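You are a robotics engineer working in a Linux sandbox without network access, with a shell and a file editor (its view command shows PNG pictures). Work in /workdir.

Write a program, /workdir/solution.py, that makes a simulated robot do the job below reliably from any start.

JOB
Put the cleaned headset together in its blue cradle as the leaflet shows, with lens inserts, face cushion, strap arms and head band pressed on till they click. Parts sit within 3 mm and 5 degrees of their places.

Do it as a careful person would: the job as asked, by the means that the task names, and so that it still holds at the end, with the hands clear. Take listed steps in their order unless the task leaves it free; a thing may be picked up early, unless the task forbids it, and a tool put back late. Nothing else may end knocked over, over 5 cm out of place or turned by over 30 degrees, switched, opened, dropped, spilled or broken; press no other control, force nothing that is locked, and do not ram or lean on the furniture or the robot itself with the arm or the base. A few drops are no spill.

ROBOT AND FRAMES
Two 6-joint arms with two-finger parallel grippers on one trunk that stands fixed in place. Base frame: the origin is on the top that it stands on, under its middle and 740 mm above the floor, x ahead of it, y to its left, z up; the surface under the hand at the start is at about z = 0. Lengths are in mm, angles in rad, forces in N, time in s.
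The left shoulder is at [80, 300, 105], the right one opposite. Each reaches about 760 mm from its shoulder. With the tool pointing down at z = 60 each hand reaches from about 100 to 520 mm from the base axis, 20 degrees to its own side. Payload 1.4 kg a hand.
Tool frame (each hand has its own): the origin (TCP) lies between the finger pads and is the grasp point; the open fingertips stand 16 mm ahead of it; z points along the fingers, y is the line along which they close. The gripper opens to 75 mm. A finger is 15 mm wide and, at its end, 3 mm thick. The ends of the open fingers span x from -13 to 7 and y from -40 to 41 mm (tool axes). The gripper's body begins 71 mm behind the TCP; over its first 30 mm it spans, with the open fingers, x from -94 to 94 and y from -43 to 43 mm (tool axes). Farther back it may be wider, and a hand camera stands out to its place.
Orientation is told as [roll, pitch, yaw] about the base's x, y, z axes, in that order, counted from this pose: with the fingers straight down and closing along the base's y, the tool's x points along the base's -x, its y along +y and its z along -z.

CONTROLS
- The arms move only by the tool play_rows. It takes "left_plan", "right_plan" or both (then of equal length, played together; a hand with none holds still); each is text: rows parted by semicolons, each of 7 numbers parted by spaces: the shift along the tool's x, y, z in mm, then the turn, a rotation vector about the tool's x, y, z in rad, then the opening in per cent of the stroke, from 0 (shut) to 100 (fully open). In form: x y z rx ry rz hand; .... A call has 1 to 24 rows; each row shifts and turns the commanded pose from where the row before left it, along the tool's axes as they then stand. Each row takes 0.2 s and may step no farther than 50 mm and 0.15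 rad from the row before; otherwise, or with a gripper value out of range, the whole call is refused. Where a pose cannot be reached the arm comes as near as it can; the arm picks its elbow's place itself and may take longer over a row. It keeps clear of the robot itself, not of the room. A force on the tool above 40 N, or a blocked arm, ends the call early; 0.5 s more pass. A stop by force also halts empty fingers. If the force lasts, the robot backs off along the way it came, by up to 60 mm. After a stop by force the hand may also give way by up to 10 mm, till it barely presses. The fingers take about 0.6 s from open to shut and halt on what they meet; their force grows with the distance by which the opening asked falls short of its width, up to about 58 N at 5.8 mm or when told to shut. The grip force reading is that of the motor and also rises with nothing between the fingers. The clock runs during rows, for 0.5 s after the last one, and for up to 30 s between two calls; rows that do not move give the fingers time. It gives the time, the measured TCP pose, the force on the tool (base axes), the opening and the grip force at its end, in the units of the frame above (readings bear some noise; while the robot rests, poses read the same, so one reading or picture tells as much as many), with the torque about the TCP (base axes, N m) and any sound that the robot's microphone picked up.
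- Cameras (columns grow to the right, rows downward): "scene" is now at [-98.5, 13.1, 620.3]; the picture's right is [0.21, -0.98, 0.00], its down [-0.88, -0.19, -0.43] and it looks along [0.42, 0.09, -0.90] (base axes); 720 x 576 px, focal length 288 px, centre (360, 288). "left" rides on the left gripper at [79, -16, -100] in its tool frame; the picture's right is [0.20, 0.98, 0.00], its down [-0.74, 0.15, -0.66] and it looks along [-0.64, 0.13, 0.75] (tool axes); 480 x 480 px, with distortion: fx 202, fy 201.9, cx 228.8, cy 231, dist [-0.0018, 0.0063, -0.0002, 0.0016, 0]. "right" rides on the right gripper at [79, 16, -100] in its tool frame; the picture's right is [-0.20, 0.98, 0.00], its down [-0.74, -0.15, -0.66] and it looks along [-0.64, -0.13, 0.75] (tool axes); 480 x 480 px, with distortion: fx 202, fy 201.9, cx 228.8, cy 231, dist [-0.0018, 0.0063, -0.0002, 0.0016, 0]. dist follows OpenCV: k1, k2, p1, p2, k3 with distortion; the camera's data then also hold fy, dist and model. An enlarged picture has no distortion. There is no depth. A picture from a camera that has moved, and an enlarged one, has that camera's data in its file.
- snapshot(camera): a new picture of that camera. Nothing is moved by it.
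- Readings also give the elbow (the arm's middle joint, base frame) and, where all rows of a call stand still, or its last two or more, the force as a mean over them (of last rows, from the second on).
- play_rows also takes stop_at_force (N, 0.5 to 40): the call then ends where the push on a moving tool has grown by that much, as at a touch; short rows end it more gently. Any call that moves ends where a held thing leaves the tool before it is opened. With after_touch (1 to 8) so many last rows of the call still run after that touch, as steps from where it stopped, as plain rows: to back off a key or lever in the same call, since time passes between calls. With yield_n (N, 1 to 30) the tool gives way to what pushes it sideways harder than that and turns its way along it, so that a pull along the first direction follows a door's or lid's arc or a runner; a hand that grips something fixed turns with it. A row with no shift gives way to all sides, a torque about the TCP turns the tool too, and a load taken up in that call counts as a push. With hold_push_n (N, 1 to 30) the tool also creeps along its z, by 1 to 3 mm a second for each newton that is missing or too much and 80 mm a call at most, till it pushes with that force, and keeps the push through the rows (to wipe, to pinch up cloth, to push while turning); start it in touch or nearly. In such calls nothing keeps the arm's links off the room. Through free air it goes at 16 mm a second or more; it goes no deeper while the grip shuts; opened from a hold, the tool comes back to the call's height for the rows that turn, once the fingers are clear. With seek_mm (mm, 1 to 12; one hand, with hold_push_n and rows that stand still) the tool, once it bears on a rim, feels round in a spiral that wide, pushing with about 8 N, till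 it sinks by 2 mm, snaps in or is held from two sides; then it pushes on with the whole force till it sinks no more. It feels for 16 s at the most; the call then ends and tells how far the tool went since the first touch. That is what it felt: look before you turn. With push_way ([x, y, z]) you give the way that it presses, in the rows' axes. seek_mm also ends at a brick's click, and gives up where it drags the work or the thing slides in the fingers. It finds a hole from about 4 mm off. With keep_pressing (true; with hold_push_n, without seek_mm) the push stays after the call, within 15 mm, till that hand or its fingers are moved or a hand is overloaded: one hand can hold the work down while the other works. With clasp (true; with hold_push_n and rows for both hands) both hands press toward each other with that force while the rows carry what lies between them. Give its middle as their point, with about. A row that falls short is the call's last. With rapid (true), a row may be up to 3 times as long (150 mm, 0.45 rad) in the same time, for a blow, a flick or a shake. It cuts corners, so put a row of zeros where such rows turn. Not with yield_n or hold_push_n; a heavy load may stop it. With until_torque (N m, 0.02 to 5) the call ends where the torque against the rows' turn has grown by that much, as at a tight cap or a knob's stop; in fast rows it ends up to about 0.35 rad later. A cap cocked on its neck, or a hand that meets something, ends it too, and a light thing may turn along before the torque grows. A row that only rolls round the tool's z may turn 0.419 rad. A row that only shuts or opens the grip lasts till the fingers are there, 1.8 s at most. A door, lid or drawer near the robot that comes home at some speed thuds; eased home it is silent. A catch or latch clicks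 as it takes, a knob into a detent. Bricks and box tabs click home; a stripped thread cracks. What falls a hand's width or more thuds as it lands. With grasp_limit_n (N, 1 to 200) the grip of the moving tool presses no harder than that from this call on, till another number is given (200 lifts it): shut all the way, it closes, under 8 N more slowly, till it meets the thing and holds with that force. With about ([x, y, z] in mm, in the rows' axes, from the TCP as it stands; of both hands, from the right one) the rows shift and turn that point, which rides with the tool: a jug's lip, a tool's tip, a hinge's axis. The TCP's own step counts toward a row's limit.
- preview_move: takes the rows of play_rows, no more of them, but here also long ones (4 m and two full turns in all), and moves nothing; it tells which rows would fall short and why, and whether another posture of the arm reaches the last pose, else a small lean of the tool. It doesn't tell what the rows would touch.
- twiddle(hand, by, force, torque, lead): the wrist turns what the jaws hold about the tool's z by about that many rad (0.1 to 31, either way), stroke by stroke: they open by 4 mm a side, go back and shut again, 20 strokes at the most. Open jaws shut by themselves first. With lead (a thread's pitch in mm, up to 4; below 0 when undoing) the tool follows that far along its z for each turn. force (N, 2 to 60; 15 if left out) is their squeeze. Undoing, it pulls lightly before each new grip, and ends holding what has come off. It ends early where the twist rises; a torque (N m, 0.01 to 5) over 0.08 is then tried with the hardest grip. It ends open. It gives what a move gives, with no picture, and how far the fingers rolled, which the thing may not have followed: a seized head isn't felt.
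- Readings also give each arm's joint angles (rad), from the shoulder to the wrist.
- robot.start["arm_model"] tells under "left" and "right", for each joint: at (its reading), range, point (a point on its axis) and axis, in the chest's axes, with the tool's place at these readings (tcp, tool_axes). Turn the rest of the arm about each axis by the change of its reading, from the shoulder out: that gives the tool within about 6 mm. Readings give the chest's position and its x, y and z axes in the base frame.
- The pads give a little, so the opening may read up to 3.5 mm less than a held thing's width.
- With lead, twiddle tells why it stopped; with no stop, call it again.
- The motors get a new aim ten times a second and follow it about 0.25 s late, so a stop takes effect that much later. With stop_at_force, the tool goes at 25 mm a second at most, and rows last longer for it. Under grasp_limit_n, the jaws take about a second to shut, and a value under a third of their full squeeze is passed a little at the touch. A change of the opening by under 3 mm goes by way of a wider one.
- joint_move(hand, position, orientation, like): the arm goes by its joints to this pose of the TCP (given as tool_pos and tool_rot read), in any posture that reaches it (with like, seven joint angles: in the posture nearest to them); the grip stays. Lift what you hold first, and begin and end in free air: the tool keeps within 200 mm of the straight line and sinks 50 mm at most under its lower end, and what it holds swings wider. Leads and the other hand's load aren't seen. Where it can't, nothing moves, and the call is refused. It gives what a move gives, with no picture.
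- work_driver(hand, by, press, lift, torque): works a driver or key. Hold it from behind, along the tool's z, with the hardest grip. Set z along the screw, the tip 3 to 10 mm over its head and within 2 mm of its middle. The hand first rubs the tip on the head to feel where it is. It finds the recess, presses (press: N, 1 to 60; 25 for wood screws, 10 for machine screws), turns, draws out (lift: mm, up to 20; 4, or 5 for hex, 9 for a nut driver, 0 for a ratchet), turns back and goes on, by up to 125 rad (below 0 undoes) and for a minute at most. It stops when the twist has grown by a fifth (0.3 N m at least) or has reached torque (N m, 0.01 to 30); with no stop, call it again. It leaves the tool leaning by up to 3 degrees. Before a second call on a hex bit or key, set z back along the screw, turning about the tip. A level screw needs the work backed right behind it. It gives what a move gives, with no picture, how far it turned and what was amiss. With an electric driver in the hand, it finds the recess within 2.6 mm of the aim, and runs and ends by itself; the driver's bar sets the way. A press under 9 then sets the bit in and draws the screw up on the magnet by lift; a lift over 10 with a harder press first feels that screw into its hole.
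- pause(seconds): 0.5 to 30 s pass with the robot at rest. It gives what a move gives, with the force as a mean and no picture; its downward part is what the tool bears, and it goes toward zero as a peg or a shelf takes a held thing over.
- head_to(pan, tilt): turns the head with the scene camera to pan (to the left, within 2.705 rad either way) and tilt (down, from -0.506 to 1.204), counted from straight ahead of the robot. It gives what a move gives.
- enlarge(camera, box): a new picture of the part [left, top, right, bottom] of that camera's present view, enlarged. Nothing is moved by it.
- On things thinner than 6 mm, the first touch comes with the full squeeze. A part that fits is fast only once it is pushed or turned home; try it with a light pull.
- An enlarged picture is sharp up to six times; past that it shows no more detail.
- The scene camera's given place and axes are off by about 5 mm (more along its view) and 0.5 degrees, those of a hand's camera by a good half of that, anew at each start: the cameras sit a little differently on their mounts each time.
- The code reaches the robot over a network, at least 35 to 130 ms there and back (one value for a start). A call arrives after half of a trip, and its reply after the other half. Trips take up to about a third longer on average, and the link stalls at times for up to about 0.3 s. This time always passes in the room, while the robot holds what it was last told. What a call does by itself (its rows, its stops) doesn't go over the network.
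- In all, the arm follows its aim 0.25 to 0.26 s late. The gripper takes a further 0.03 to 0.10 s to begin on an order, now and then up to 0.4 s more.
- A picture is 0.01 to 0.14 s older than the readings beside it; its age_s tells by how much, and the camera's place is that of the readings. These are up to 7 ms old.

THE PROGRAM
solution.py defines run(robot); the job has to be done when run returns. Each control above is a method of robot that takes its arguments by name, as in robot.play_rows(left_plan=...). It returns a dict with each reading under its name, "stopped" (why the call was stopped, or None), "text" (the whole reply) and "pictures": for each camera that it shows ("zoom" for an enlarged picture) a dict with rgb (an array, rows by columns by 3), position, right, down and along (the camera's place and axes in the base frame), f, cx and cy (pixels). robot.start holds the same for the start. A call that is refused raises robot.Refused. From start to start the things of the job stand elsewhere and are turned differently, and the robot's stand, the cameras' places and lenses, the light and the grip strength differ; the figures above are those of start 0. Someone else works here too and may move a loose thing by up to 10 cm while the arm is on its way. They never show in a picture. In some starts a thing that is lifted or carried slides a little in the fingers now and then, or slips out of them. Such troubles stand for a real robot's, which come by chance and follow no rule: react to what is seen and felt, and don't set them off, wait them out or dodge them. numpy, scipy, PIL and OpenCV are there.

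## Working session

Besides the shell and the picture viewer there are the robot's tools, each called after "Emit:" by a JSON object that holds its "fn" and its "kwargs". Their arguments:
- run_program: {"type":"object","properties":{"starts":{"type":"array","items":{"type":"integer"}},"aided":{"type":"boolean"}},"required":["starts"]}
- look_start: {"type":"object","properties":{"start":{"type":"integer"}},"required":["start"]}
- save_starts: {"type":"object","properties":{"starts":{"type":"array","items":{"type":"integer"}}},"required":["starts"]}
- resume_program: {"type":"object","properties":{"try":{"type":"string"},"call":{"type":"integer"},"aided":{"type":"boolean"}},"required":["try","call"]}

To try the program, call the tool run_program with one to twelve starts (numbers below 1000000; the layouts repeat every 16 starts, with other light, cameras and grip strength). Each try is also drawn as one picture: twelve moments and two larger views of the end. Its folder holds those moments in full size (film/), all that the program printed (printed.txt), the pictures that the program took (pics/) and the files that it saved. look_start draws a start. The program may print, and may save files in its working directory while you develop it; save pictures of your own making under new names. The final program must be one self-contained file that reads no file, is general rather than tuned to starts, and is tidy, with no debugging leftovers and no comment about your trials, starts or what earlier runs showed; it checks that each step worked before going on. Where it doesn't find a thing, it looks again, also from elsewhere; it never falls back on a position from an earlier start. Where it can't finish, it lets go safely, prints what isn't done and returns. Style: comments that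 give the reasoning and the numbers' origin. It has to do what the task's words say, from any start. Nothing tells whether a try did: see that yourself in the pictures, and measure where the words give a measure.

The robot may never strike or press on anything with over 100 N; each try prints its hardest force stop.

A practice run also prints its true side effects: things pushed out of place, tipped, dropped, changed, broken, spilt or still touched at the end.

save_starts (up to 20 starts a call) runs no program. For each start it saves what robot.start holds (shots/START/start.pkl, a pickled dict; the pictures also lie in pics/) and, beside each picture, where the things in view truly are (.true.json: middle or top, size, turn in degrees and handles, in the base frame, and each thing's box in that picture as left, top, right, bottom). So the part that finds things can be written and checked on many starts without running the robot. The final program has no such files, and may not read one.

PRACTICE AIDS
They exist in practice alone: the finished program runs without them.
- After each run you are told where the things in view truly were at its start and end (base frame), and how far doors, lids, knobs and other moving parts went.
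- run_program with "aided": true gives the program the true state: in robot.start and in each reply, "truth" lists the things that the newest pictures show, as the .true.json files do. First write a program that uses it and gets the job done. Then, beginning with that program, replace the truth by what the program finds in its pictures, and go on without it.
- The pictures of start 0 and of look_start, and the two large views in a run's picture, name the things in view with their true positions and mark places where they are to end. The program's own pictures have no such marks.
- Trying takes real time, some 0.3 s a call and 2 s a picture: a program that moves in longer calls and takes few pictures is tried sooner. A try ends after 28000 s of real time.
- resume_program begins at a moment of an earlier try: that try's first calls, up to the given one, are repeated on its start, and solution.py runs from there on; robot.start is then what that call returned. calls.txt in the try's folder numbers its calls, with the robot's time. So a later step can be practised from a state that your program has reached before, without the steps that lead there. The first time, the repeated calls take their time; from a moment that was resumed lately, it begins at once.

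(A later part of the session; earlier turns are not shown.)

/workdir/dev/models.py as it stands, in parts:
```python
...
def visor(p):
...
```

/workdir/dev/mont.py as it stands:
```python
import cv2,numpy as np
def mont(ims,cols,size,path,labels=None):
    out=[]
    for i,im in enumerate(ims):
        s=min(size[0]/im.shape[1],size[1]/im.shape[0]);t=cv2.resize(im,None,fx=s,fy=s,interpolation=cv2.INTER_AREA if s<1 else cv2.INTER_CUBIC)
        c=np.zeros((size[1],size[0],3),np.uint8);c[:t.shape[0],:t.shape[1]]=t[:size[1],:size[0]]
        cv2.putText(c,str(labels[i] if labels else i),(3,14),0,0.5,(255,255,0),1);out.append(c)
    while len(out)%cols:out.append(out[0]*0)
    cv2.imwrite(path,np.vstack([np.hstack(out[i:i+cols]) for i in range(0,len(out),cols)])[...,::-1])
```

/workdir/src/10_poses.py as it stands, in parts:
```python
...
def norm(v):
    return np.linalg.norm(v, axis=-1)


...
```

```bash
cd /workdir && cat src/75_scene.py src/70_find.py
```

```text
# ---------------------------------------------------------------------------
# The scene: what is known to be where, and the looks that tell it
# ---------------------------------------------------------------------------

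GOOD = 0.65  # share of an outline on edges: shade hides up to a fifth of them, and in clutter half match by chance
SURE = 0.8  # asked of a part that is searched for, since the best of many wrong guesses matches more
EXPOSED = 0.5  # with less of a thing in sight, a fit proves nothing
UNSEEN = 25  # how far a hand may be from where it is read, before it has looked


class Scene:
    """An eye is an arm, for the camera on its hand, or None for the head's."""

    def __init__(self, robot):
        self.robot = robot
        self.arms = [Arm(robot, side) for side in SIDES]
        self.head = Frame(np.eye(4), Frame(camera_pose(robot.start["pictures"]["scene"])))
        plate = cradle_shape().surface(200)
        self.cradle = Thing("cradle", cradle_shape(), None,
                            [("blue", plate[(np.abs(plate[:, :2]) > [88, 50]).any(1)]),
                             ("black", level(rounded(68, 34, 20, 6), PLATE))], (0, np.pi))
        self.visor = Thing("headset visor", visor_shape(), self.cradle)
        self.leaflet, self.rack = Thing("leaflet", leaflet_shape(12)), Thing("slotted block", rack_shape())
        self.parts = make_parts(self.visor)
        self.known = []
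        self.bare = np.zeros(TABLE.shape[:2], bool)  # where the head has seen bare wood

    def group(self, thing):
        """A thing with all that rides on it."""
        return [other for other in [self.cradle, self.visor, self.rack] + self.parts if thing in other.lineage()]

    def loose(self):
        return [thing for thing in self.known if thing.parent is None and thing not in (self.cradle, self.leaflet)]

    def missing(self):
        """Large and tall parts come first: once found they are masked, and no smaller one is taken for them."""
        return [part for part in self.parts[::-1] if part not in self.known]

    def forget(self, part):
        self.known = [thing for thing in self.known if thing is not part]
        part.ride(None)
        part.last_seen, part.askew = part.world[:2, 3], False

    def taken(self, part, T):
        """Whether another part of the same kind is at this pose already."""
        return any(other.name == part.name and other is not part and norm(other.world[:3, 3] - T[:3, 3]) < 35
                   for other in self.known)

    def seats_under(self, part):
        """The seat, if any, on whose guides a loose part stands."""
        mates = apply(part.world, part.mates)
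        return [seat for seat in part.seats
                if min(norm(mates - apply(seat.world @ turn, part.mates)).max() for turn in part.turns) < 5]

    def free_seats(self, part):
        return self.seats_under(part) or [seat for seat in part.seats if not self.taken(part, seat.world)]

    def free_slots(self, part):
        slots = SLOTS if part.name == "strap arm" and self.rack in self.known else []
        places = [Place(pose(slot), self.rack, 22) for slot in slots]
        return [place for place in places if not self.taken(part, place.world)]

    def perches(self, part):
        """The poses in which a loose part can stand off the table: on the catch of a free seat, or in a free slot."""
        return ([raised(seat.world, 1) for seat in part.seats if not self.taken(part, seat.world)]
                + [slot.world for slot in self.free_slots(part)])

    def play(self, thing, doubt):
        """How a loose thing may differ from where it was seen. On a perch it can also lean and sit higher."""
        turn = max(doubt / 60, 0.04)
        if thing.askew:
            return spread(doubt, 1.5 * turn, pose(thing.cloud.mean(0)))
        if thing.corners()[:, 2].min() > 4:
            return spread(np.array([doubt, doubt, 1]), np.array([0.05, 0.05, turn]))
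        return level_spread(thing, doubt, turn)

    def settle(self, thing, view):
        """One picture hardly tells how far off a tumbled part is. Where that puts it into the table, it is nearer."""
        if thing.askew:
            sight = view.camera.world[:3, 3] - thing.world[:3, 3]
            thing.local = pose(sight / max(sight[2], 50) * max(-thing.corners()[:, 2].min(), 0)) @ thing.local

    def view(self, eye, things=(), margin=0):
        """A picture, enlarged round these things with a margin in mm."""
        name, camera = (eye.side, eye.camera) if eye else ("scene", self.head)
        plain = View(self.robot.start["pictures"][name], camera)
        low, high = np.zeros(2), plain.size
        if things:
            points = np.vstack([thing.corners() for thing in things])
            pixels = np.clip(plain.pixels(points), 0, plain.size)
            margin *= plain.f / norm(points.mean(0) - camera.world[:3, 3])
            # Keep the picture's own proportions, and enlarge no more than five times.
            half = plain.size * np.clip((np.ptp(pixels, axis=0) / 2 + margin) / plain.size, 0.1, 0.5).max()
            middle = np.clip((pixels.min(0) + pixels.max(0)) / 2, half, plain.size - half)
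            low, high = middle - half, middle + half
        reply = self.robot.enlarge(camera=name, box=[int(round(v)) for v in (*low, *high)])
        for arm in self.arms:
            arm.listen(reply)
        others = [arm.spheres() + [0, 0, 0, 4] for arm in self.arms if arm is not eye]
        spheres = np.vstack([BODY - [0, 0, 0, 24]] + others)
        return View(reply["pictures"]["zoom"], camera, self.known + ([eye.gripper] if eye else []), spheres)

    def calibrate(self, arm):
        """Find where the hand's camera really sits, from the open fingers in its picture."""
        pairs = [(self.view(arm), arm.gripper)]
        Fit({arm.camera: spread(2.5, 0.005)}).rough(pairs).fine(pairs)

    # ----- finding things

    def confirm(self, eye, thing, guesses, doubt):
        """Try these poses on an enlarged picture and keep the best. Tells whether one fits, or None if it is hidden."""
        shapes, before = self.group(thing), thing.local
        thing.local = guesses[0]
        view = self.view(eye, shapes, 15 + 2 * doubt)
        view.things += [shape for shape in shapes if shape not in view.things]
        pairs, results = [(view, shape) for shape in shapes], []
        riders = {shape: self.play(shape, 1) for shape in shapes[1:] if shape in self.parts}  # straps lean in the rack
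        for guess in guesses if view.exposure(thing) > EXPOSED else []:
            thing.local = guess
            free = {thing: self.play(thing, doubt)}
            if eye:
                free[eye.tool] = spread(4, 0.015)
            elif thing is self.cradle:  # its known size and level plate also tell the head's true height and tilt
                free[self.head] = spread(np.array([4, 4, 8]), 0.008)
            fit = Fit({**free, **riders})
            Fit(free).rough(pairs, view.things)
            for rider, play in riders.items():
                Fit({rider: play}).rough([(view, rider)], view.things)
            fit.fine(pairs)
            sound = view.exposure(thing) > EXPOSED - 0.1 and all(
                fit.share([(view, shape)]) > (GOOD if shape in riders else 0.4) and not self.taken(shape, shape.world)
                for shape in shapes)
            results.append((fit.share(pairs) * sound, fit.poses()))
            fit.restore()
        thing.local = before
        if not results:
            return None
        share, poses = max(results, key=first)
        if share <= (SURE if thing in self.missing() else GOOD):
            return False
        fit.restore(poses)
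        self.settle(thing, view)
        self.known += [shape for shape in shapes if shape not in self.known]
        for shape in shapes:  # a hand's camera may point 2 degrees wrong
            distance = norm(shape.world[:3, 3] - view.camera.world[:3, 3])
            shape.doubt = max(8 if shape.askew else 2, 0.035 * distance if eye else 0)
        if eye:
            eye.trust_sight()
        return True

    def covered(self, eye):
        """What a search leaves out of a picture. The rack is no bother, being of the table's own wood."""
        return [thing for thing in self.known if thing is not self.rack] + ([eye.gripper] if eye else [])

    def search(self, eye, view, thing):
        """Try the places on the table where the picture looks most like the thing."""
        found = [(score, T, rest) for rest in thing.rests for score, T in candidates(
            view, [(colour, apply(rest, points)) for colour, points in thing.marks], self.covered(eye))]
        return any(self.confirm(eye, thing, [T @ pose(turn=a * Z) @ rest for a in thing.mixups], 8)
                   for _, T, rest in sorted(found, key=first, reverse=True))

    def search_rack(self, eye, view):
        """The rack hardly shows, so it is found by the missing straps that stand in it."""
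        straps = [part for part in self.missing() if part.name == "strap arm"]
        for strap, slot in zip(straps, SLOTS):
            strap.parent, strap.local = self.rack, pose(slot)
        self.rack.marks = [(colour, apply(strap.local, points)) for strap in straps for colour, points in strap.marks]
        self.rack.mixups = np.arange(12) * np.pi / 6 if len(straps) == 1 else (0,)
        found = self.search(eye, view, self.rack)
        for strap in straps:
            strap.ride(None)
        return found

    def search_fallen(self, eye, view, part):
        """Try poses at any tilt, each let down along the line of sight till it touches the table or a thing."""
        tree, guesses = cKDTree(np.vstack([apply(thing.world, thing.cloud) for thing in self.known])), []
        for T in tumbles(view, part, self.covered(eye)):
            sight = T[:3, 3] - view.camera.world[:3, 3]
            shifts = np.outer(np.arange(0, 41, 2), sight / max(-sight[2], 50))
            gaps = tree.query(apply(T, part.spheres[:, :3]) + shifts[:, None], distance_upper_bound=3)[0]
            guesses.append(pose(shifts[np.r_[(gaps[:-1] < 3).any(1), True].argmax()]) @ T)
        part.askew = True
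        part.askew = bool(guesses and self.confirm(eye, part, guesses, 6))

    def look_round(self, eye):
        """Search one picture for all that is missing."""
        view = self.view(eye)
        if not eye:
            self.bare |= laid_flat(view, colours(view)["wood"], 0) > 0.5
        if self.cradle not in self.known:  # it comes first, since the head is set right on it
            if eye or not self.search(eye, view, self.cradle):
                return
            self.find_leaflet(view)
        for part in self.missing():
            near = [T for T in self.perches(part) if norm(T[:2, 3] - part.last_seen) < 120]
            found = (part in self.known or any(self.confirm(eye, part, [T], 3) for T in near)
                     or part.name == "strap arm" and self.search_rack(eye, view) or self.search(eye, view, part))
            if not found and np.isfinite(part.last_seen).all():
                self.search_fallen(eye, view, part)

    def find_leaflet(self, view):
        """The leaflet stands behind the cradle and faces the same way.

        It is kept with a margin, so that no strip of its white is left unmasked to pass for a strap.
        """
        sheet = Thing("leaflet", leaflet_shape())
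        sheet.local, pairs = self.cradle.world @ pose(190 * Y), [(view, sheet)]
        Fit({sheet: spread(np.array([55, 28, 0.1]), np.array([0.002, 0.002, 0.05]))}).rough(pairs).fine(pairs)
        self.leaflet.local = sheet.local
        self.known.append(self.leaflet)

    def review(self):
        """See whether the loose parts are still where they were: someone else works here too."""
        for thing in self.loose():
            if thing is not self.rack and self.confirm(None, thing, [thing.local], max(thing.doubt, 3)) is False:
                self.forget(thing)

    # ----- measuring a hand against the things

    def feel(self, arm, view=None):
        """Measure how the held part lies in the fingers, from a picture of its own unless one is given.

        It can slide along the pads and turn about their axis, but mostly it stays put. So that an edge
        behind it is not taken for a slide, a new pose has to fit clearly better than the old one.
        """
        part = arm.held
        pairs, results = [(view or self.view(arm, [part], 20), part)], []
        for slide, handicap in ((0.1, 0 if view else 0.1), (1.5, 0.05), (6, 0.1)):
            if results and max(results)[0] > 0.93 - handicap:
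                break
            play = spread(np.array([slide, min(slide, 1), slide]), np.minimum(slide / 50, [0.025, 1, 0.025]),
                          inv(part.local) @ pose(PAD))
            fit = Fit({part: play}).rough(pairs, [arm.gripper]).fine(pairs)
            results.append((fit.share(pairs) - handicap, slide, fit.share(pairs), part.local))
            fit.restore()
        *_, share, lie = max(results)
        if share < GOOD:
            raise Setback(f"the {part.name} cannot be made out in the fingers")
        part.local = lie

    def sight(self, arm, target, doubt, cross=False):
        """Correct the hand's pose, doubtful by so many mm, from the target and its neighbours in the hand's picture.

        With cross, or if the hand sees little of the target, the head's picture of the held part counts too.
        """
        shapes, held = self.group(target), [arm.held] if arm.held else []
        margin = 12 + 3 * max(doubt, target.doubt)
        near = self.view(arm, shapes + held, margin)
        fars = [self.view(None, shapes + held, margin)] if held and (cross or near.exposure(target) < 0.2) else []
        if held:
            self.feel(arm, near)
        around = [thing for thing in self.known if thing not in held + [self.leaflet] and near.exposure(thing) > 0.05]
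        telling = [(near, thing) for thing in around] + [(far, arm.held) for far in fars]  # these move with the hand
        pairs = telling + [(far, shape) for far in fars for shape in shapes]
        free = {thing: self.play(thing, thing.doubt) for thing in around if thing in self.loose()}
        free[self.visor] = level_spread(self.visor, 0.2, 0.003)  # it has a little play in the cradle
        free[self.head] = spread(0.3, 0.0005)
        if fars:  # seen from the hand alone, its turn about the pads can be a degree wrong, or 2 mm at a strap's end
            pairs.append((near, arm.held))
            pads = inv(arm.held.local) @ pose(PAD)
            free[arm.held] = spread(np.array([1, 0.3, 1]), np.array([0.004, 0.02, 0.004]), pads)
        # If a part seems farther off than the hand can be, it has been moved, unless it was just found there again.
        movable = target in self.parts and norm(target.world[:2, 3] - target.last_seen) > 10
        results, read = [], arm.tool.local[:3, 3]
        # A loose target is searched for on its own too. Before a cluttered ground that can stray, hence the second try.
        for slack, apart in dict.fromkeys([(doubt, target in free), (doubt, False), (2 * doubt + 2, target in free)]):
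            tool = {arm.tool: spread(slack, slack / 250)}
            fit = Fit({**tool, **free})
            Fit(tool).rough(telling, held + [arm.gripper])
            if apart:
                Fit({target: self.play(target, max(slack, target.doubt))}).rough([(near, target)], near.things)
            share = fit.fine(pairs).share([pair for pair in telling if pair[1] in shapes + held])
            sound = share > GOOD and not (movable and norm(arm.tool.local[:3, 3] - read) > UNSEEN)
            results.append((share * sound - 0.005 * slack, fit.poses()))  # of two alike, the nearer fit wins
            fit.restore()
            if share > SURE:
                break
        score, poses = max(results, key=first)
        if score < 0:
            if target in self.parts:
                self.forget(target)
            raise Setback(f"the {target.name} is not seen where it should be")
        fit.restore(poses)
        self.settle(target, near)
        target.doubt = 2
        arm.trust_sight()


# ---------------------------------------------------------------------------
# Finding: where in a picture a thing may be, by its colours and shape
# ---------------------------------------------------------------------------

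CELL, RIM = 4, 35  # maps of the table have cells of 4 mm, and a rim of cells as wide as half the longest thing
TABLE = np.stack(np.meshgrid(*(np.arange(low - RIM * CELL, high + RIM * CELL, CELL)
                               for low, high in ((-40, 640), (-720, 720))), indexing="ij"), -1)  # all that is in reach
AROUND = {"orange": 41, "blue": 101, "black": 17, "grey": 11, "white": 17}  # cells: a few times a thing's thickness


def colours(view):
    """How much each pixel looks like each material, from 0 to 1.

    Colours are ratios to the table's wood, which cancels the light and the camera's cast. In logarithms,
    red over green is +0.4 on the lens rings and -0.5 on the cradle; blue over red is +0.6 on all grey
    things; brightness is -0.6 on the cushion, about 0 on the spacer and +0.3 or more on straps and band.
    """
    def ramp(values, none, full):
        return np.clip((values - none) / (full - none), 0, 1)

    r, g, b = np.log(view.smooth + 8).transpose(2, 0, 1)
    tones = np.array([r - g, b - r, (r + g + b) / 3])
    wood = tones[1] <= max(-0.2, tones[1].min())
    red, blue, light = tones - np.median(tones[:, wood], axis=1)[:, None, None]
    cradle = ramp(red, -0.3, -0.42) * ramp(blue, 0.6, 0.9)
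    grey = ramp(blue, 0.15, 0.5) * (1 - cradle)
    return {"orange": ramp(red, 0.1, 0.3), "blue": cradle, "black": grey * ramp(light, -0.1, -0.45),
            "grey": grey * ramp(light, -0.7, -0.4), "white": grey * ramp(light, -0.25, 0.15),
            "wood": ramp(np.abs(blue), 0.4, 0.25) * ramp(np.abs(red), 0.2, 0.1)}


def laid_flat(view, image, height):
    """An image of the view as a map of the level plane at this height; 0 where that is out of sight."""
    at = view.pixels(np.dstack([TABLE, np.full(TABLE.shape[:2], height)])) - 0.5
    return cv2.remap(np.float32(image), np.float32(np.clip(at, -9, 9999)), None, cv2.INTER_LINEAR)


def candidates(view, marks, covered):
    """The likeliest level poses of a thing with these marks, best first.

    The picture is laid flat at each height of the thing. A pose scores where its marks fall on their
    colour more than their surroundings do. A thing in full sight scores 0.3 or more.
    """
    clear, likeness = 1 - cv2.dilate(view.mask(covered, True), np.ones((5, 5), np.uint8)), colours(view)
    reach = max(norm(points[:, :2]).max() for _, points in marks)
    yaws = np.arange(0, 2 * np.pi, 1.5 * CELL / reach)
    rows, columns = np.array(TABLE.shape[:2]) - 2 * RIM
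    scores = np.zeros((len(yaws), rows, columns), np.float32)
    for colour, points in marks:
        heights, around = np.round(points[:, 2] / 6) * 6, (AROUND[colour],) * 2
        for z in set(heights):
            value, seen = laid_flat(view, likeness[colour] * clear, z), laid_flat(view, clear, z)
            usual = seen * cv2.blur(value, around) / (cv2.blur(seen, around) + 0.01)
            layer = (value - usual) / len(points) / len(marks)
            for score, yaw in zip(scores, yaws):
                for i, j, _ in np.round(apply(pose(turn=yaw * Z), points[heights == z]) / CELL).astype(int) + RIM:
                    score += layer[i:i + rows, j:j + columns]
    best, found = scores.max(0), []
    while len(found) < 4 and best.max() > 0.15:
        i, j = np.unravel_index(best.argmax(), best.shape)
        found.append((best[i, j], pose([*TABLE[i + RIM, j + RIM], 0], yaws[scores[:, i, j].argmax()] * Z)))
        best[max(i - 9, 0):i + 10, max(j - 9, 0):j + 10] = 0
    return found


def tumbles(view, part, covered):
    """Up to 40 poses, at any tilt, of a part that fell within 300 mm of where it went missing; best first.

    A pose scores by how much of the part's colour its silhouette covers, less all else that it covers.
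    The best 150 of some thousand guesses each climb on their own. One picture hardly tells the distance,
    so all have their lowest point 40 mm up, from where they are yet to be let down.
    """
    likeness, eye, rng = colours(view)[part.marks[0][0]], view.camera.world[:3, 3], np.random.default_rng(0)
    clear = 1 - cv2.dilate(view.mask(covered, True), np.ones((3, 3), np.uint8))
    around = int(60 * view.f / norm(eye - np.r_[part.last_seen, 0])) + 1  # 60 mm in pixels
    gain = (likeness - 0.4 - 0.6 * cv2.blur(likeness * clear, (around, around))) * clear
    gain[[0, -1]] = gain[:, [0, -1]] = -1
    points, normals = part.mesh.surface(80), part.mesh.normals[part.mesh.by_area(80)]
    middle = points.mean(0)

    def posed(guesses):
        """A guess is where the line of sight through the middle meets the table, and a turn as its travel at 50 mm."""
        R = Rotation.from_rotvec(guesses[:, 2:] / 50).as_matrix()
        turned, ground = (points - middle) @ R.transpose(0, 2, 1), level(guesses[:, :2], 0)
        return R, turned, ground + (eye - ground) * (40 - turned[:, :, 2:].min(1)) / eye[2]

    def scores(guesses):
        R, turned, centres = posed(guesses)
        facing = np.maximum(((eye - centres)[:, None] @ R)[:, 0] @ normals.T, 0) / norm(eye - centres)[:, None]
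        x, y = np.clip(view.pixels(turned + centres[:, None]), 0, view.size - 1).astype(int).T
        return (facing * gain[y, x].T).mean(1)

    near = norm(TABLE - part.last_seen) < 300
    spots = TABLE[near][np.argsort(-laid_flat(view, gain, 0)[near])[:400]]
    places = rng.choice(spots, 9000) + 0.5 * np.ptp(points, axis=0).max() * rng.uniform(-1, 1, (9000, 2))
    guesses = np.c_[places, 50 * Rotation.random(9000, rng).as_rotvec()]
    guesses = guesses[np.argsort(-scores(guesses))[:150]]
    for stride in np.geomspace(10, 1, 14):
        steps = guesses[:, None] + stride * rng.standard_normal((150, 30, 5)) * (np.arange(30) > 0)[:, None]
        guesses = steps[np.arange(150), scores(steps.reshape(-1, 5)).reshape(150, 30).argmax(1)]
    guesses, found = guesses[np.argsort(-scores(guesses))], []
    for R, _, centre, score in zip(*posed(guesses), scores(guesses)):
        T = pose(centre, Rotation.from_matrix(R).as_rotvec()) @ pose(-middle)
        if score > 0.02 and all(norm(apply(T @ turn, points) - apply(other, points)).mean() > 14
                                for other in found for turn in part.turns):
            found.append(T)
    return found[:40]
```

Emit:
{"fn": "run_program", "kwargs": {"starts": [130,131,132,133,134,135,136,137,138,139,140,141]}}

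```text
start 130: the program ran to its end; ended at 523 s after 321 calls; force stops 0; side effects: none; picture: runs/035_start130/film.png
truly, at the start (base frame, mm): spacer frame middle [416.0, 542.0, 5.0], turned 115.0 degrees; lens insert middle [227.0, 297.0, 7.0], turned 149.0 degrees; strap arm middle [288.0, -64.0, 68.0], turned -93.0 degrees; lens insert middle [386.0, 397.0, 7.0], turned 97.0 degrees; strap arm middle [285.0, -120.0, 68.0], turned -93.0 degrees; face cushion middle [392.0, -130.0, 16.0], turned -90.0 degrees; head band middle [93.0, 147.0, 46.0], turned 34.0 degrees; headset visor middle [310.0, 150.0, 39.0], turned -90.0 degrees; leaflet middle [566.0, 171.0, 133.0], turned -91.0 degrees; slotted block middle [287.0, -92.0, 15.0], turned -93.0 degrees
truly, at the end (base frame, mm): spacer frame middle [310.0, 150.0, 58.0], turned -90.0 degrees; lens insert middle [314.0, 182.0, 60.0], turned 39.0 degrees; strap arm middle [310.0, 241.0, 83.0], turned -90.0 degrees; lens insert middle [314.0, 118.0, 60.0], turned 130.0 degrees; strap arm middle [311.0, 59.0, 83.0], turned -90.0 degrees; face cushion middle [310.0, 150.0, 79.0], turned -90.0 degrees; head band middle [310.0, 150.0, 167.0], turned 90.0 degrees; headset visor middle [310.0, 150.0, 39.0], turned -90.0 degrees; slotted block middle [287.0, -92.0, 15.0], turned -92.0 degrees; leaflet middle [566.0, 171.0, 133.0], turned -91.0 degrees
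The headset is together.

start 131: the program ran to its end; ended at 539 s after 330 calls; force stops 0; side effects: none; picture: runs/035_start131/film.png
truly, at the start (base frame, mm): spacer frame middle [401.0, 264.0, 5.0], turned -5.0 degrees; lens insert middle [138.0, 7.0, 7.0], turned -5.0 degrees; strap arm middle [184.0, -175.0, 68.0], turned -76.0 degrees; lens insert middle [241.0, 143.0, 7.0], turned -136.0 degrees; strap arm middle [198.0, -229.0, 68.0], turned -76.0 degrees; face cushion middle [453.0, -195.0, 16.0], turned -81.0 degrees; head band middle [262.0, -351.0, 46.0], turned -162.0 degrees; slotted block middle [191.0, -202.0, 15.0], turned -76.0 degrees; headset visor middle [310.0, -50.0, 39.0], turned -90.0 degrees; leaflet middle [619.0, -50.0, 133.0], turned -90.0 degrees
truly, at the end (base frame, mm): spacer frame middle [310.0, -51.0, 58.0], turned -90.0 degrees; lens insert middle [314.0, -82.0, 60.0], turned 161.0 degrees; strap arm middle [310.0, 41.0, 83.0], turned -90.0 degrees; lens insert middle [314.0, -18.0, 60.0], turned -100.0 degrees; strap arm middle [310.0, -142.0, 83.0], turned -89.0 degrees; face cushion middle [310.0, -50.0, 79.0], turned -90.0 degrees; head band middle [310.0, -50.0, 167.0], turned -90.0 degrees; slotted block middle [192.0, -202.0, 15.0], turned -75.0 degrees; headset visor middle [310.0, -50.0, 39.0], turned -90.0 degrees
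The headset is together.

start 132: the program ran to its end; ended at 480 s after 303 calls; force stops 0; side effects: none; picture: runs/035_start132/film.png
truly, at the start (base frame, mm): spacer frame middle [418.0, 375.0, 5.0], turned -84.0 degrees; lens insert middle [438.0, 115.0, 7.0], turned 38.0 degrees; strap arm middle [243.0, -67.0, 68.0], turned -116.0 degrees; lens insert middle [242.0, 304.0, 7.0], turned -98.0 degrees; strap arm middle [218.0, -117.0, 68.0], turned -116.0 degrees; face cushion middle [405.0, -128.0, 16.0], turned -75.0 degrees; head band middle [396.0, -264.0, 46.0], turned -6.0 degrees; headset visor middle [310.0, 100.0, 39.0], turned -90.0 degrees; leaflet middle [607.0, 111.0, 133.0], turned -89.0 degrees; slotted block middle [231.0, -92.0, 15.0], turned -116.0 degrees
truly, at the end (base frame, mm): spacer frame middle [310.0, 100.0, 58.0], turned -90.0 degrees; lens insert middle [314.0, 132.0, 60.0], turned 125.0 degrees; strap arm middle [310.0, 191.0, 83.0], turned -90.0 degrees; lens insert middle [314.0, 68.0, 60.0], turned -95.0 degrees; strap arm middle [310.0, 9.0, 83.0], turned -91.0 degrees; face cushion middle [310.0, 100.0, 79.0], turned -90.0 degrees; head band middle [310.0, 100.0, 167.0], turned 90.0 degrees; headset visor middle [310.0, 100.0, 39.0], turned -90.0 degrees; slotted block middle [231.0, -95.0, 15.0], turned -116.0 degrees; leaflet middle [607.0, 111.0, 133.0], turned -89.0 degrees
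The headset is together.

start 133: the program ran to its end; ended at 636 s after 379 calls; force stops 0; side effects: none; picture: runs/035_start133/film.png
truly, at the start (base frame, mm): spacer frame middle [180.0, 483.0, 5.0], turned 4.0 degrees; lens insert middle [321.0, 507.0, 7.0], turned 125.0 degrees; strap arm middle [225.0, 42.0, 68.0], turned -54.0 degrees; lens insert middle [400.0, 566.0, 7.0], turned 72.0 degrees; strap arm middle [258.0, -3.0, 68.0], turned -54.0 degrees; face cushion middle [253.0, -205.0, 16.0], turned 30.0 degrees; head band middle [427.0, 8.0, 46.0], turned 73.0 degrees; slotted block middle [242.0, 20.0, 15.0], turned -54.0 degrees; headset visor middle [310.0, 250.0, 39.0], turned -90.0 degrees
truly, at the end (base frame, mm): spacer frame middle [310.0, 250.0, 58.0], turned -90.0 degrees; lens insert middle [314.0, 218.0, 60.0], turned 20.0 degrees; strap arm middle [310.0, 342.0, 83.0], turned -90.0 degrees; lens insert middle [314.0, 282.0, 60.0], turned 30.0 degrees; strap arm middle [311.0, 159.0, 83.0], turned -90.0 degrees; face cushion middle [310.0, 250.0, 79.0], turned -90.0 degrees; head band middle [310.0, 250.0, 167.0], turned 90.0 degrees; headset visor middle [310.0, 250.0, 39.0], turned -90.0 degrees; slotted block middle [243.0, 19.0, 15.0], turned -54.0 degrees; leaflet middle [612.0, 320.0, 133.0], turned -90.0 degrees
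the lens insert is not seen where it should be
The headset is together.

start 134: the program ran to its end; ended at 481 s after 310 calls; force stops 0; side effects: none; picture: runs/035_start134/film.png
truly, at the start (base frame, mm): spacer frame middle [353.0, 350.0, 5.0], turned -121.0 degrees; lens insert middle [167.0, 162.0, 7.0], turned 108.0 degrees; strap arm middle [204.0, -42.0, 68.0], turned -103.0 degrees; lens insert middle [185.0, 249.0, 7.0], turned 33.0 degrees; strap arm middle [191.0, -97.0, 68.0], turned -103.0 degrees; face cushion middle [442.0, -71.0, 16.0], turned -75.0 degrees; head band middle [366.0, -213.0, 46.0], turned -8.0 degrees; headset visor middle [310.0, 100.0, 39.0], turned -90.0 degrees; leaflet middle [619.0, 100.0, 133.0], turned -90.0 degrees; slotted block middle [198.0, -69.0, 15.0], turned -103.0 degrees
truly, at the end (base frame, mm): spacer frame middle [310.0, 100.0, 58.0], turned -90.0 degrees; lens insert middle [314.0, 132.0, 60.0], turned 85.0 degrees; strap arm middle [310.0, 192.0, 83.0], turned -90.0 degrees; lens insert middle [314.0, 68.0, 60.0], turned 51.0 degrees; strap arm middle [310.0, 9.0, 83.0], turned -90.0 degrees; face cushion middle [310.0, 100.0, 79.0], turned -90.0 degrees; head band middle [310.0, 100.0, 167.0], turned 90.0 degrees; headset visor middle [310.0, 100.0, 39.0], turned -90.0 degrees; slotted block middle [198.0, -72.0, 15.0], turned -103.0 degrees
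The headset is together.

start 135: the program ran to its end; ended at 548 s after 316 calls; force stops 0; side effects: none; picture: runs/035_start135/film.png
truly, at the start (base frame, mm): spacer frame middle [225.0, 148.0, 5.0], turned 32.0 degrees; lens insert middle [514.0, -219.0, 7.0], turned -65.0 degrees; strap arm middle [489.0, -299.0, 68.0], turned -42.0 degrees; lens insert middle [222.0, -292.0, 7.0], turned 136.0 degrees; strap arm middle [531.0, -336.0, 68.0], turned -42.0 degrees; face cushion middle [486.0, -528.0, 16.0], turned 145.0 degrees; head band middle [328.0, -382.0, 46.0], turned 3.0 degrees; leaflet middle [543.0, 49.0, 133.0], turned -45.0 degrees
truly, at the end (base frame, mm): spacer frame middle [325.0, -170.0, 58.0], turned -45.0 degrees; lens insert middle [306.0, -144.0, 60.0], turned -85.0 degrees; strap arm middle [390.0, -235.0, 83.0], turned -45.0 degrees; lens insert middle [351.0, -190.0, 60.0], turned 110.0 degrees; strap arm middle [261.0, -105.0, 83.0], turned -45.0 degrees; face cushion middle [325.0, -170.0, 79.0], turned -45.0 degrees; head band middle [325.0, -170.0, 167.0], turned 135.0 degrees; headset visor middle [325.0, -170.0, 39.0], turned -45.0 degrees; slotted block middle [512.0, -318.0, 15.0], turned -42.0 degrees; leaflet middle [543.0, 49.0, 133.0], turned -45.0 degrees
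The headset is together.

start 136: the program ran to its end; ended at 534 s after 333 calls; force stops 0; side effects: none; picture: runs/035_start136/film.png
truly, at the start (base frame, mm): spacer frame middle [306.0, 321.0, 5.0], turned 156.0 degrees; lens insert middle [403.0, 473.0, 7.0], turned -132.0 degrees; strap arm middle [187.0, 43.0, 68.0], turned -96.0 degrees; lens insert middle [200.0, 163.0, 7.0], turned -116.0 degrees; strap arm middle [181.0, -13.0, 68.0], turned -96.0 degrees; face cushion middle [406.0, -221.0, 16.0], turned 137.0 degrees; head band middle [241.0, -363.0, 46.0], turned 169.0 degrees; headset visor middle [310.0, 100.0, 39.0], turned -90.0 degrees; leaflet middle [602.0, 98.0, 133.0], turned -91.0 degrees; slotted block middle [184.0, 15.0, 15.0], turned -96.0 degrees
truly, at the end (base frame, mm): spacer frame middle [310.0, 100.0, 58.0], turned -90.0 degrees; lens insert middle [314.0, 132.0, 60.0], turned 35.0 degrees; strap arm middle [310.0, 9.0, 83.0], turned -90.0 degrees; lens insert middle [314.0, 68.0, 60.0], turned -151.0 degrees; strap arm middle [310.0, 192.0, 83.0], turned -90.0 degrees; face cushion middle [310.0, 100.0, 79.0], turned -90.0 degrees; head band middle [310.0, 100.0, 167.0], turned -90.0 degrees; headset visor middle [310.0, 100.0, 39.0], turned -90.0 degrees; slotted block middle [184.0, 15.0, 15.0], turned -96.0 degrees
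The headset is together.

start 137: the program ran to its end; ended at 740 s after 439 calls; force stops 0; side effects: none; picture: runs/035_start137/film.png
truly, at the start (base frame, mm): spacer frame middle [290.0, 551.0, 5.0], turned -135.0 degrees; lens insert middle [163.0, 150.0, 7.0], turned 31.0 degrees; strap arm middle [263.0, 91.0, 68.0], turned -94.0 degrees; strap arm middle [259.0, 36.0, 68.0], turned -94.0 degrees; face cushion middle [409.0, -99.0, 16.0], turned -26.0 degrees; head band middle [197.0, -158.0, 46.0], turned 65.0 degrees; slotted block middle [261.0, 63.0, 15.0], turned -94.0 degrees; headset visor middle [310.0, 250.0, 39.0], turned -90.0 degrees
truly, at the end (base frame, mm): spacer frame middle [311.0, 250.0, 58.0], turned -90.0 degrees; lens insert middle [314.0, 218.0, 60.0], turned 169.0 degrees; strap arm middle [311.0, 341.0, 83.0], turned -91.0 degrees; lens insert middle [314.0, 282.0, 60.0], turned -165.0 degrees; strap arm middle [310.0, 158.0, 83.0], turned -90.0 degrees; face cushion middle [310.0, 250.0, 79.0], turned -90.0 degrees; head band middle [310.0, 250.0, 167.0], turned 90.0 degrees; headset visor middle [310.0, 250.0, 39.0], turned -90.0 degrees; slotted block middle [263.0, 62.0, 15.0], turned -94.0 degrees; leaflet middle [596.0, 275.0, 133.0], turned -87.0 degrees
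the spacer frame is not seen where it should be
the spacer frame cannot be put there as it lies in the fingers
the spacer frame cannot be put there as it lies in the fingers
the spacer frame cannot be put there as it lies in the fingers
the spacer frame cannot be put there as it lies in the fingers
the face cushion did not slip on
The headset is together.

start 138: the program ran to its end; ended at 493 s after 325 calls; force stops 0; side effects: none; picture: runs/035_start138/film.png
truly, at the start (base frame, mm): spacer frame middle [410.0, 300.0, 5.0], turned -101.0 degrees; lens insert middle [460.0, 118.0, 7.0], turned -82.0 degrees; strap arm middle [316.0, -162.0, 68.0], turned -64.0 degrees; lens insert middle [191.0, 185.0, 7.0], turned 174.0 degrees; strap arm middle [341.0, -213.0, 68.0], turned -64.0 degrees; face cushion middle [435.0, -170.0, 16.0], turned -88.0 degrees; head band middle [369.0, -350.0, 46.0], turned 153.0 degrees; slotted block middle [328.0, -188.0, 15.0], turned -64.0 degrees; headset visor middle [310.0, 50.0, 39.0], turned -90.0 degrees; leaflet middle [619.0, 50.0, 133.0], turned -90.0 degrees
truly, at the end (base frame, mm): spacer frame middle [310.0, 50.0, 58.0], turned -90.0 degrees; lens insert middle [314.0, 18.0, 60.0], turned -10.0 degrees; strap arm middle [310.0, 141.0, 83.0], turned -90.0 degrees; lens insert middle [314.0, 82.0, 60.0], turned -169.0 degrees; strap arm middle [310.0, -42.0, 83.0], turned -90.0 degrees; face cushion middle [310.0, 50.0, 79.0], turned -90.0 degrees; head band middle [310.0, 50.0, 167.0], turned -90.0 degrees; slotted block middle [331.0, -187.0, 15.0], turned -63.0 degrees; headset visor middle [310.0, 50.0, 39.0], turned -90.0 degrees
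The headset is together.

start 139: the program ran to its end; ended at 465 s after 279 calls; force stops 0; side effects: none; picture: runs/035_start139/film.png
truly, at the start (base frame, mm): spacer frame middle [428.0, 327.0, 5.0], turned -74.0 degrees; lens insert middle [231.0, 259.0, 7.0], turned 98.0 degrees; strap arm middle [231.0, -158.0, 68.0], turned -90.0 degrees; strap arm middle [231.0, -214.0, 68.0], turned -90.0 degrees; face cushion middle [346.0, -175.0, 16.0], turned -94.0 degrees; head band middle [392.0, -333.0, 46.0], turned 165.0 degrees; slotted block middle [231.0, -186.0, 15.0], turned -90.0 degrees; headset visor middle [310.0, 50.0, 39.0], turned -90.0 degrees; leaflet middle [619.0, 50.0, 133.0], turned -90.0 degrees
truly, at the end (base frame, mm): spacer frame middle [310.0, 50.0, 58.0], turned -90.0 degrees; lens insert middle [314.0, 82.0, 60.0], turned -51.0 degrees; strap arm middle [310.0, 141.0, 83.0], turned -90.0 degrees; lens insert middle [314.0, 18.0, 60.0], turned -50.0 degrees; strap arm middle [310.0, -41.0, 83.0], turned -90.0 degrees; face cushion middle [310.0, 50.0, 79.0], turned -90.0 degrees; head band middle [310.0, 50.0, 167.0], turned -90.0 degrees; slotted block middle [233.0, -188.0, 15.0], turned -89.0 degrees; headset visor middle [310.0, 50.0, 39.0], turned -90.0 degrees
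The headset is together.

start 140: the program ran to its end; ended at 586 s after 343 calls; force stops 0; side effects: none; picture: runs/035_start140/film.png
truly, at the start (base frame, mm): spacer frame middle [387.0, 264.0, 5.0], turned -134.0 degrees; lens insert middle [240.0, 331.0, 7.0], turned 105.0 degrees; strap arm middle [394.0, -230.0, 68.0], turned -89.0 degrees; lens insert middle [132.0, 31.0, 7.0], turned 114.0 degrees; strap arm middle [394.0, -288.0, 68.0], turned -91.0 degrees; face cushion middle [427.0, -444.0, 16.0], turned 38.0 degrees; head band middle [150.0, -178.0, 46.0], turned -99.0 degrees; slotted block middle [394.0, -258.0, 15.0], turned -89.0 degrees; headset visor middle [310.0, -50.0, 39.0], turned -90.0 degrees; leaflet middle [617.0, -31.0, 133.0], turned -90.0 degrees
truly, at the end (base frame, mm): spacer frame middle [310.0, -50.0, 58.0], turned -90.0 degrees; lens insert middle [314.0, -18.0, 60.0], turned 98.0 degrees; strap arm middle [310.0, -141.0, 83.0], turned -90.0 degrees; lens insert middle [314.0, -82.0, 60.0], turned -90.0 degrees; strap arm middle [310.0, 42.0, 83.0], turned -90.0 degrees; face cushion middle [310.0, -50.0, 79.0], turned -90.0 degrees; head band middle [310.0, -50.0, 167.0], turned -90.0 degrees; slotted block middle [397.0, -258.0, 15.0], turned -89.0 degrees; headset visor middle [310.0, -50.0, 39.0], turned -90.0 degrees
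left arm: stopped in row 8 (left hand): the held thing left the tool; the commanded pose is now the measured one
The headset is together.

start 141: the program ran to its end; ended at 645 s after 372 calls; force stops 0; side effects: none; picture: runs/035_start141/film.png
truly, at the start (base frame, mm): spacer frame middle [234.0, 500.0, 5.0], turned 104.0 degrees; lens insert middle [361.0, 98.0, 7.0], turned 171.0 degrees; strap arm middle [256.0, -50.0, 68.0], turned -101.0 degrees; lens insert middle [62.0, 114.0, 7.0], turned -69.0 degrees; strap arm middle [246.0, -105.0, 68.0], turned -101.0 degrees; face cushion middle [368.0, -222.0, 16.0], turned 20.0 degrees; head band middle [409.0, -74.0, 46.0], turned -3.0 degrees; leaflet middle [512.0, 229.0, 133.0], turned -89.0 degrees; headset visor middle [260.0, 150.0, 39.0], turned -90.0 degrees; slotted block middle [251.0, -77.0, 15.0], turned -101.0 degrees
truly, at the end (base frame, mm): spacer frame middle [259.0, 150.0, 58.0], turned -90.0 degrees; lens insert middle [264.0, 182.0, 60.0], turned 123.0 degrees; strap arm middle [259.0, 59.0, 83.0], turned -90.0 degrees; lens insert middle [264.0, 118.0, 60.0], turned 158.0 degrees; strap arm middle [260.0, 242.0, 83.0], turned -91.0 degrees; face cushion middle [260.0, 150.0, 79.0], turned -90.0 degrees; head band middle [260.0, 150.0, 167.0], turned 90.0 degrees; headset visor middle [260.0, 150.0, 39.0], turned -90.0 degrees; slotted block middle [251.0, -79.0, 15.0], turned -101.0 degrees; leaflet middle [512.0, 229.0, 133.0], turned -89.0 degrees
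the lens insert is not seen where it should be
The headset is together.
```

View /workdir/runs/035_start140/film.png

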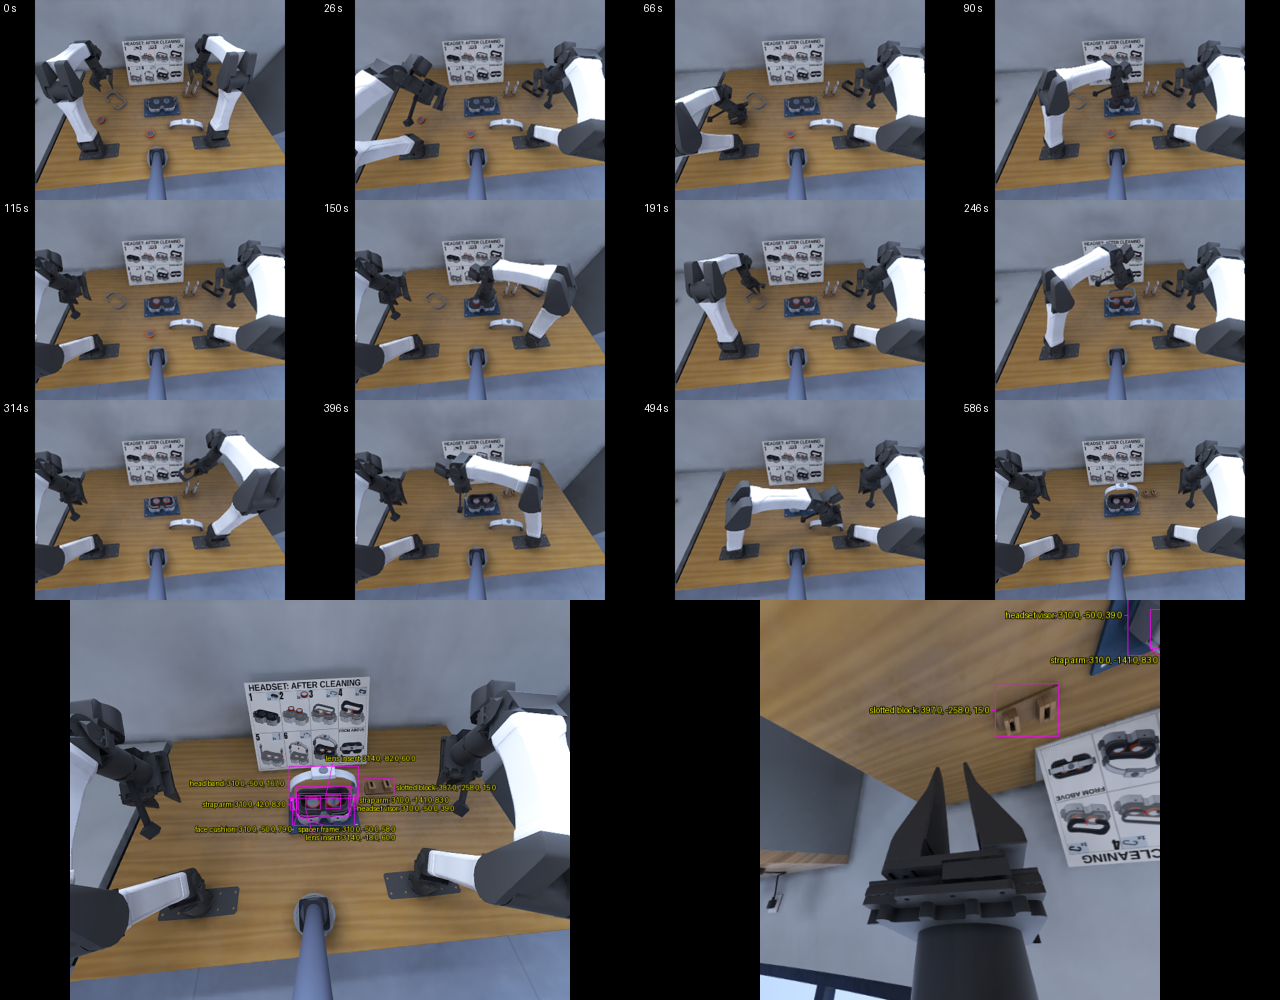

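```bash
cd /workdir; ls runs/035_start140; grep -n -i -E "snap|pop|thud|left the tool" runs/035_start140/calls.txt | cut -c1-220 | head -20; head -c 600 runs/035_start140/calls.txt; cmp solution.py /tmp/final_035.py && echo same
```

```text
calls.txt
film
film.png
pics
printed.txt
solution.py
1 3.7 s play_rows
2 3.8 s enlarge
3 7.6 s play_rows
4 7.8 s enlarge
5 11.2 s play_rows
6 14.4 s play_rows
7 14.6 s enlarge
8 15.1 s enlarge
9 16.8 s enlarge
10 17.9 s enlarge
11 19.1 s enlarge
12 19.8 s enlarge
13 20.5 s enlarge
14 20.9 s enlarge
15 26.3 s play_rows
16 26.4 s enlarge
17 31.8 s play_rows
18 36.3 s play_rows
19 36.4 s enlarge
20 41.5 s play_rows
21 41.6 s enlarge
22 42.1 s enlarge
23 42.5 s enlarge
24 42.9 s enlarge
25 43.4 s enlarge
26 43.9 s enlarge
27 44.3 s enlarge
28 44.7 s enlarge
29 45.0 s enlarge
30 60.4 s play_rows
31 60.5 s enlarge
32 63.0 s play_rows
33 63.1 s enlargesame
```

```bash
cd /workdir && awk '$2>165 && $2<262' runs/035_start140/calls.txt | awk '{printf "%s:%s:%s ", $1,$2,substr($4,1,1)}'; echo; ls runs/035_start140/pics | head -5; ls runs/035_start140/pics | wc -l; cat dev/m.py | head -30
```

```text
97:165.6:p 98:166.9:p 99:168.9:p 100:171.2:p 101:176.7:p 102:179.4:p 103:179.5:e 104:179.9:e 105:180.3:e 106:180.7:e 107:181.2:e 108:188.2:p 109:188.3:e 110:190.8:p 111:190.9:e 112:193.6:p 113:193.7:e 114:195.4:p 115:197.4:p 116:199.5:p 117:199.6:e 118:203.4:p 119:205.5:p 120:207.2:p 121:208.8:p 122:210.5:p 123:211.7:p 124:213.8:p 125:216.0:p 126:220.9:p 127:221.0:e 128:221.4:e 129:221.9:e 130:222.2:e 131:222.7:e 132:228.5:p 133:228.6:e 134:231.1:p 135:231.2:e 136:233.8:p 137:233.9:e 138:235.7:p 139:237.8:p 140:239.8:p 141:239.9:e 142:246.1:p 143:247.5:p 144:247.7:e 145:250.3:p 146:250.5:e 147:252.3:p 148:253.6:p 149:254.8:p 150:256.0:p 151:257.3:p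 152:258.6:p 153:258.7:e 154:258.8:e 155:261.3:p 
000_left.json
000_left.png
000_right.json
000_right.png
000_scene.json
260
import sys,glob,cv2
sys.path.insert(0,'/workdir/dev')
from mont import mont
run=glob.glob(f'/workdir/runs/{sys.argv[1]}*')[0];ids=[]
for a in sys.argv[2].split(','):
    p=a.split('-');ids+=list(range(int(p[0]),int(p[-1])+1))
cols=int(sys.argv[3]) if len(sys.argv)>3 else 4;sz=int(sys.argv[4]) if len(sys.argv)>4 else 400
mont([cv2.imread(f'{run}/o{i:03d}.jpg')[...,::-1] for i in ids],cols,(sz,sz),'/workdir/pics/v.png',ids)
```

```bash
cd /workdir && python3 - <<'E'
import numpy as np
# end truth of run 035 as reported: visor(x,y,yaw); spacer, lens, lens, cushion, strap, strap, band (x,y,z,yaw)
R={
130:((310,150,-90),(310,150,58,-90),(314,182,60),(314,118,60),(310,150,79,-90),(310,241,83,-90),(311,59,83,-90),(310,150,167,90)),
131:((310,-50,-90),(310,-51,58,-90),(314,-82,60),(314,-18,60),(310,-50,79,-90),(310,41,83,-90),(310,-142,83,-89),(310,-50,167,-90)),
132:((310,100,-90),(310,100,58,-90),(314,132,60),(314,68,60),(310,100,79,-90),(310,191,83,-90),(310,9,83,-91),(310,100,167,90)),
133:((310,250,-90),(310,250,58,-90),(314,218,60),(314,282,60),(310,250,79,-90),(310,342,83,-90),(311,159,83,-90),(310,250,167,90)),
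134:((310,100,-90),(310,100,58,-90),(314,132,60),(314,68,60),(310,100,79,-90),(310,192,83,-90),(310,9,83,-90),(310,100,167,90)),
135:((325,-170,-45),(325,-170,58,-45),(306,-144,60),(351,-190,60),(325,-170,79,-45),(390,-235,83,-45),(261,-105,83,-45),(325,-170,167,135)),
136:((310,100,-90),(310,100,58,-90),(314,132,60),(314,68,60),(310,100,79,-90),(310,9,83,-90),(310,192,83,-90),(310,100,167,-90)),
137:((310,250,-90),(311,250,58,-90),(314,218,60),(314,282,60),(310,250,79,-90),(311,341,83,-91),(310,158,83,-90),(310,250,167,90)),
138:((310,50,-90),(310,50,58,-90),(314,18,60),(314,82,60),(310,50,79,-90),(310,141,83,-90),(310,-42,83,-90),(310,50,167,-90)),
139:((310,50,-90),(310,50,58,-90),(314,82,60),(314,18,60),(310,50,79,-90),(310,141,83,-90),(310,-41,83,-90),(310,50,167,-90)),
140:((310,-50,-90),(310,-50,58,-90),(314,-18,60),(314,-82,60),(310,-50,79,-90),(310,-141,83,-90),(310,42,83,-90),(310,-50,167,-90)),
141:((260,150,-90),(259,150,58,-90),(264,182,60),(264,118,60),(260,150,79,-90),(259,59,83,-90),(260,242,83,-91),(260,150,167,90))}
seat=[(0,0,58),(32,4,60),(32,4,60),(0,0,79),(91.4,0,83),(91.4,0,83),(0,0,167)]
for s,(v,*ps) in R.items():
    a=np.radians(v[2]); M=np.array([[np.cos(a),np.sin(a)],[-np.sin(a),np.cos(a)]]); d=[];t=[]
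    for i,(p,q) in enumerate(zip(ps,seat)):
        x,y=M@(np.array(p[:2])-v[:2]); d.append(np.linalg.norm([abs(x)-q[0],y-q[1],p[2]-q[2]]))
        if len(p)>3:
            m=180 if i>3 else 360; t.append(abs((p[3]-v[2]+m/2)%m-m/2))
    print(s,'worst mm %.1f'%max(d),'worst deg',max(t))
E
```

```text
130 worst mm 1.1 worst deg 0.0
131 worst mm 1.0 worst deg 1.0
132 worst mm 0.4 worst deg 1.0
133 worst mm 1.1 worst deg 0.0
134 worst mm 0.6 worst deg 0.0
135 worst mm 1.0 worst deg 0.0
136 worst mm 0.6 worst deg 0.0
137 worst mm 1.1 worst deg 1.0
138 worst mm 0.6 worst deg 0.0
139 worst mm 0.4 worst deg 0.0
140 worst mm 0.6 worst deg 0.0
141 worst mm 1.1 worst deg 1.0
```

```bash
cd /workdir && python3 - <<'E'
import glob,cv2,sys
sys.path.insert(0,'dev')
from mont import mont
calls=[l.split() for l in open('runs/035_start140/calls.txt')]
en=[(int(c[0]),float(c[1])) for c in calls if c[3]=='enlarge']
fs=sorted(glob.glob('runs/035_start140/pics/*zoom*.png'))
print(len(en),len(fs),fs[:3])
sel=[(e,f) for e,f in zip(en,fs) if 192<e[1]<241]
print([(e,f[-12:]) for e,f in sel])
mont([cv2.imread(f)[...,::-1] for e,f in sel],4,(300,300),'pics/v.png',[e[0] for e,f in sel])
E
```

```text
127 127 ['runs/035_start140/pics/002_zoom.png', 'runs/035_start140/pics/005_zoom.png', 'runs/035_start140/pics/009_zoom.png']
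[((113, 193.7), '137_zoom.png'), ((117, 199.6), '141_zoom.png'), ((127, 221.0), '153_zoom.png'), ((128, 221.4), '154_zoom.png'), ((129, 221.9), '155_zoom.png'), ((130, 222.2), '156_zoom.png'), ((131, 222.7), '157_zoom.png'), ((133, 228.6), '160_zoom.png'), ((135, 231.2), '162_zoom.png'), ((137, 233.9), '164_zoom.png'), ((141, 239.9), '168_zoom.png')]
```

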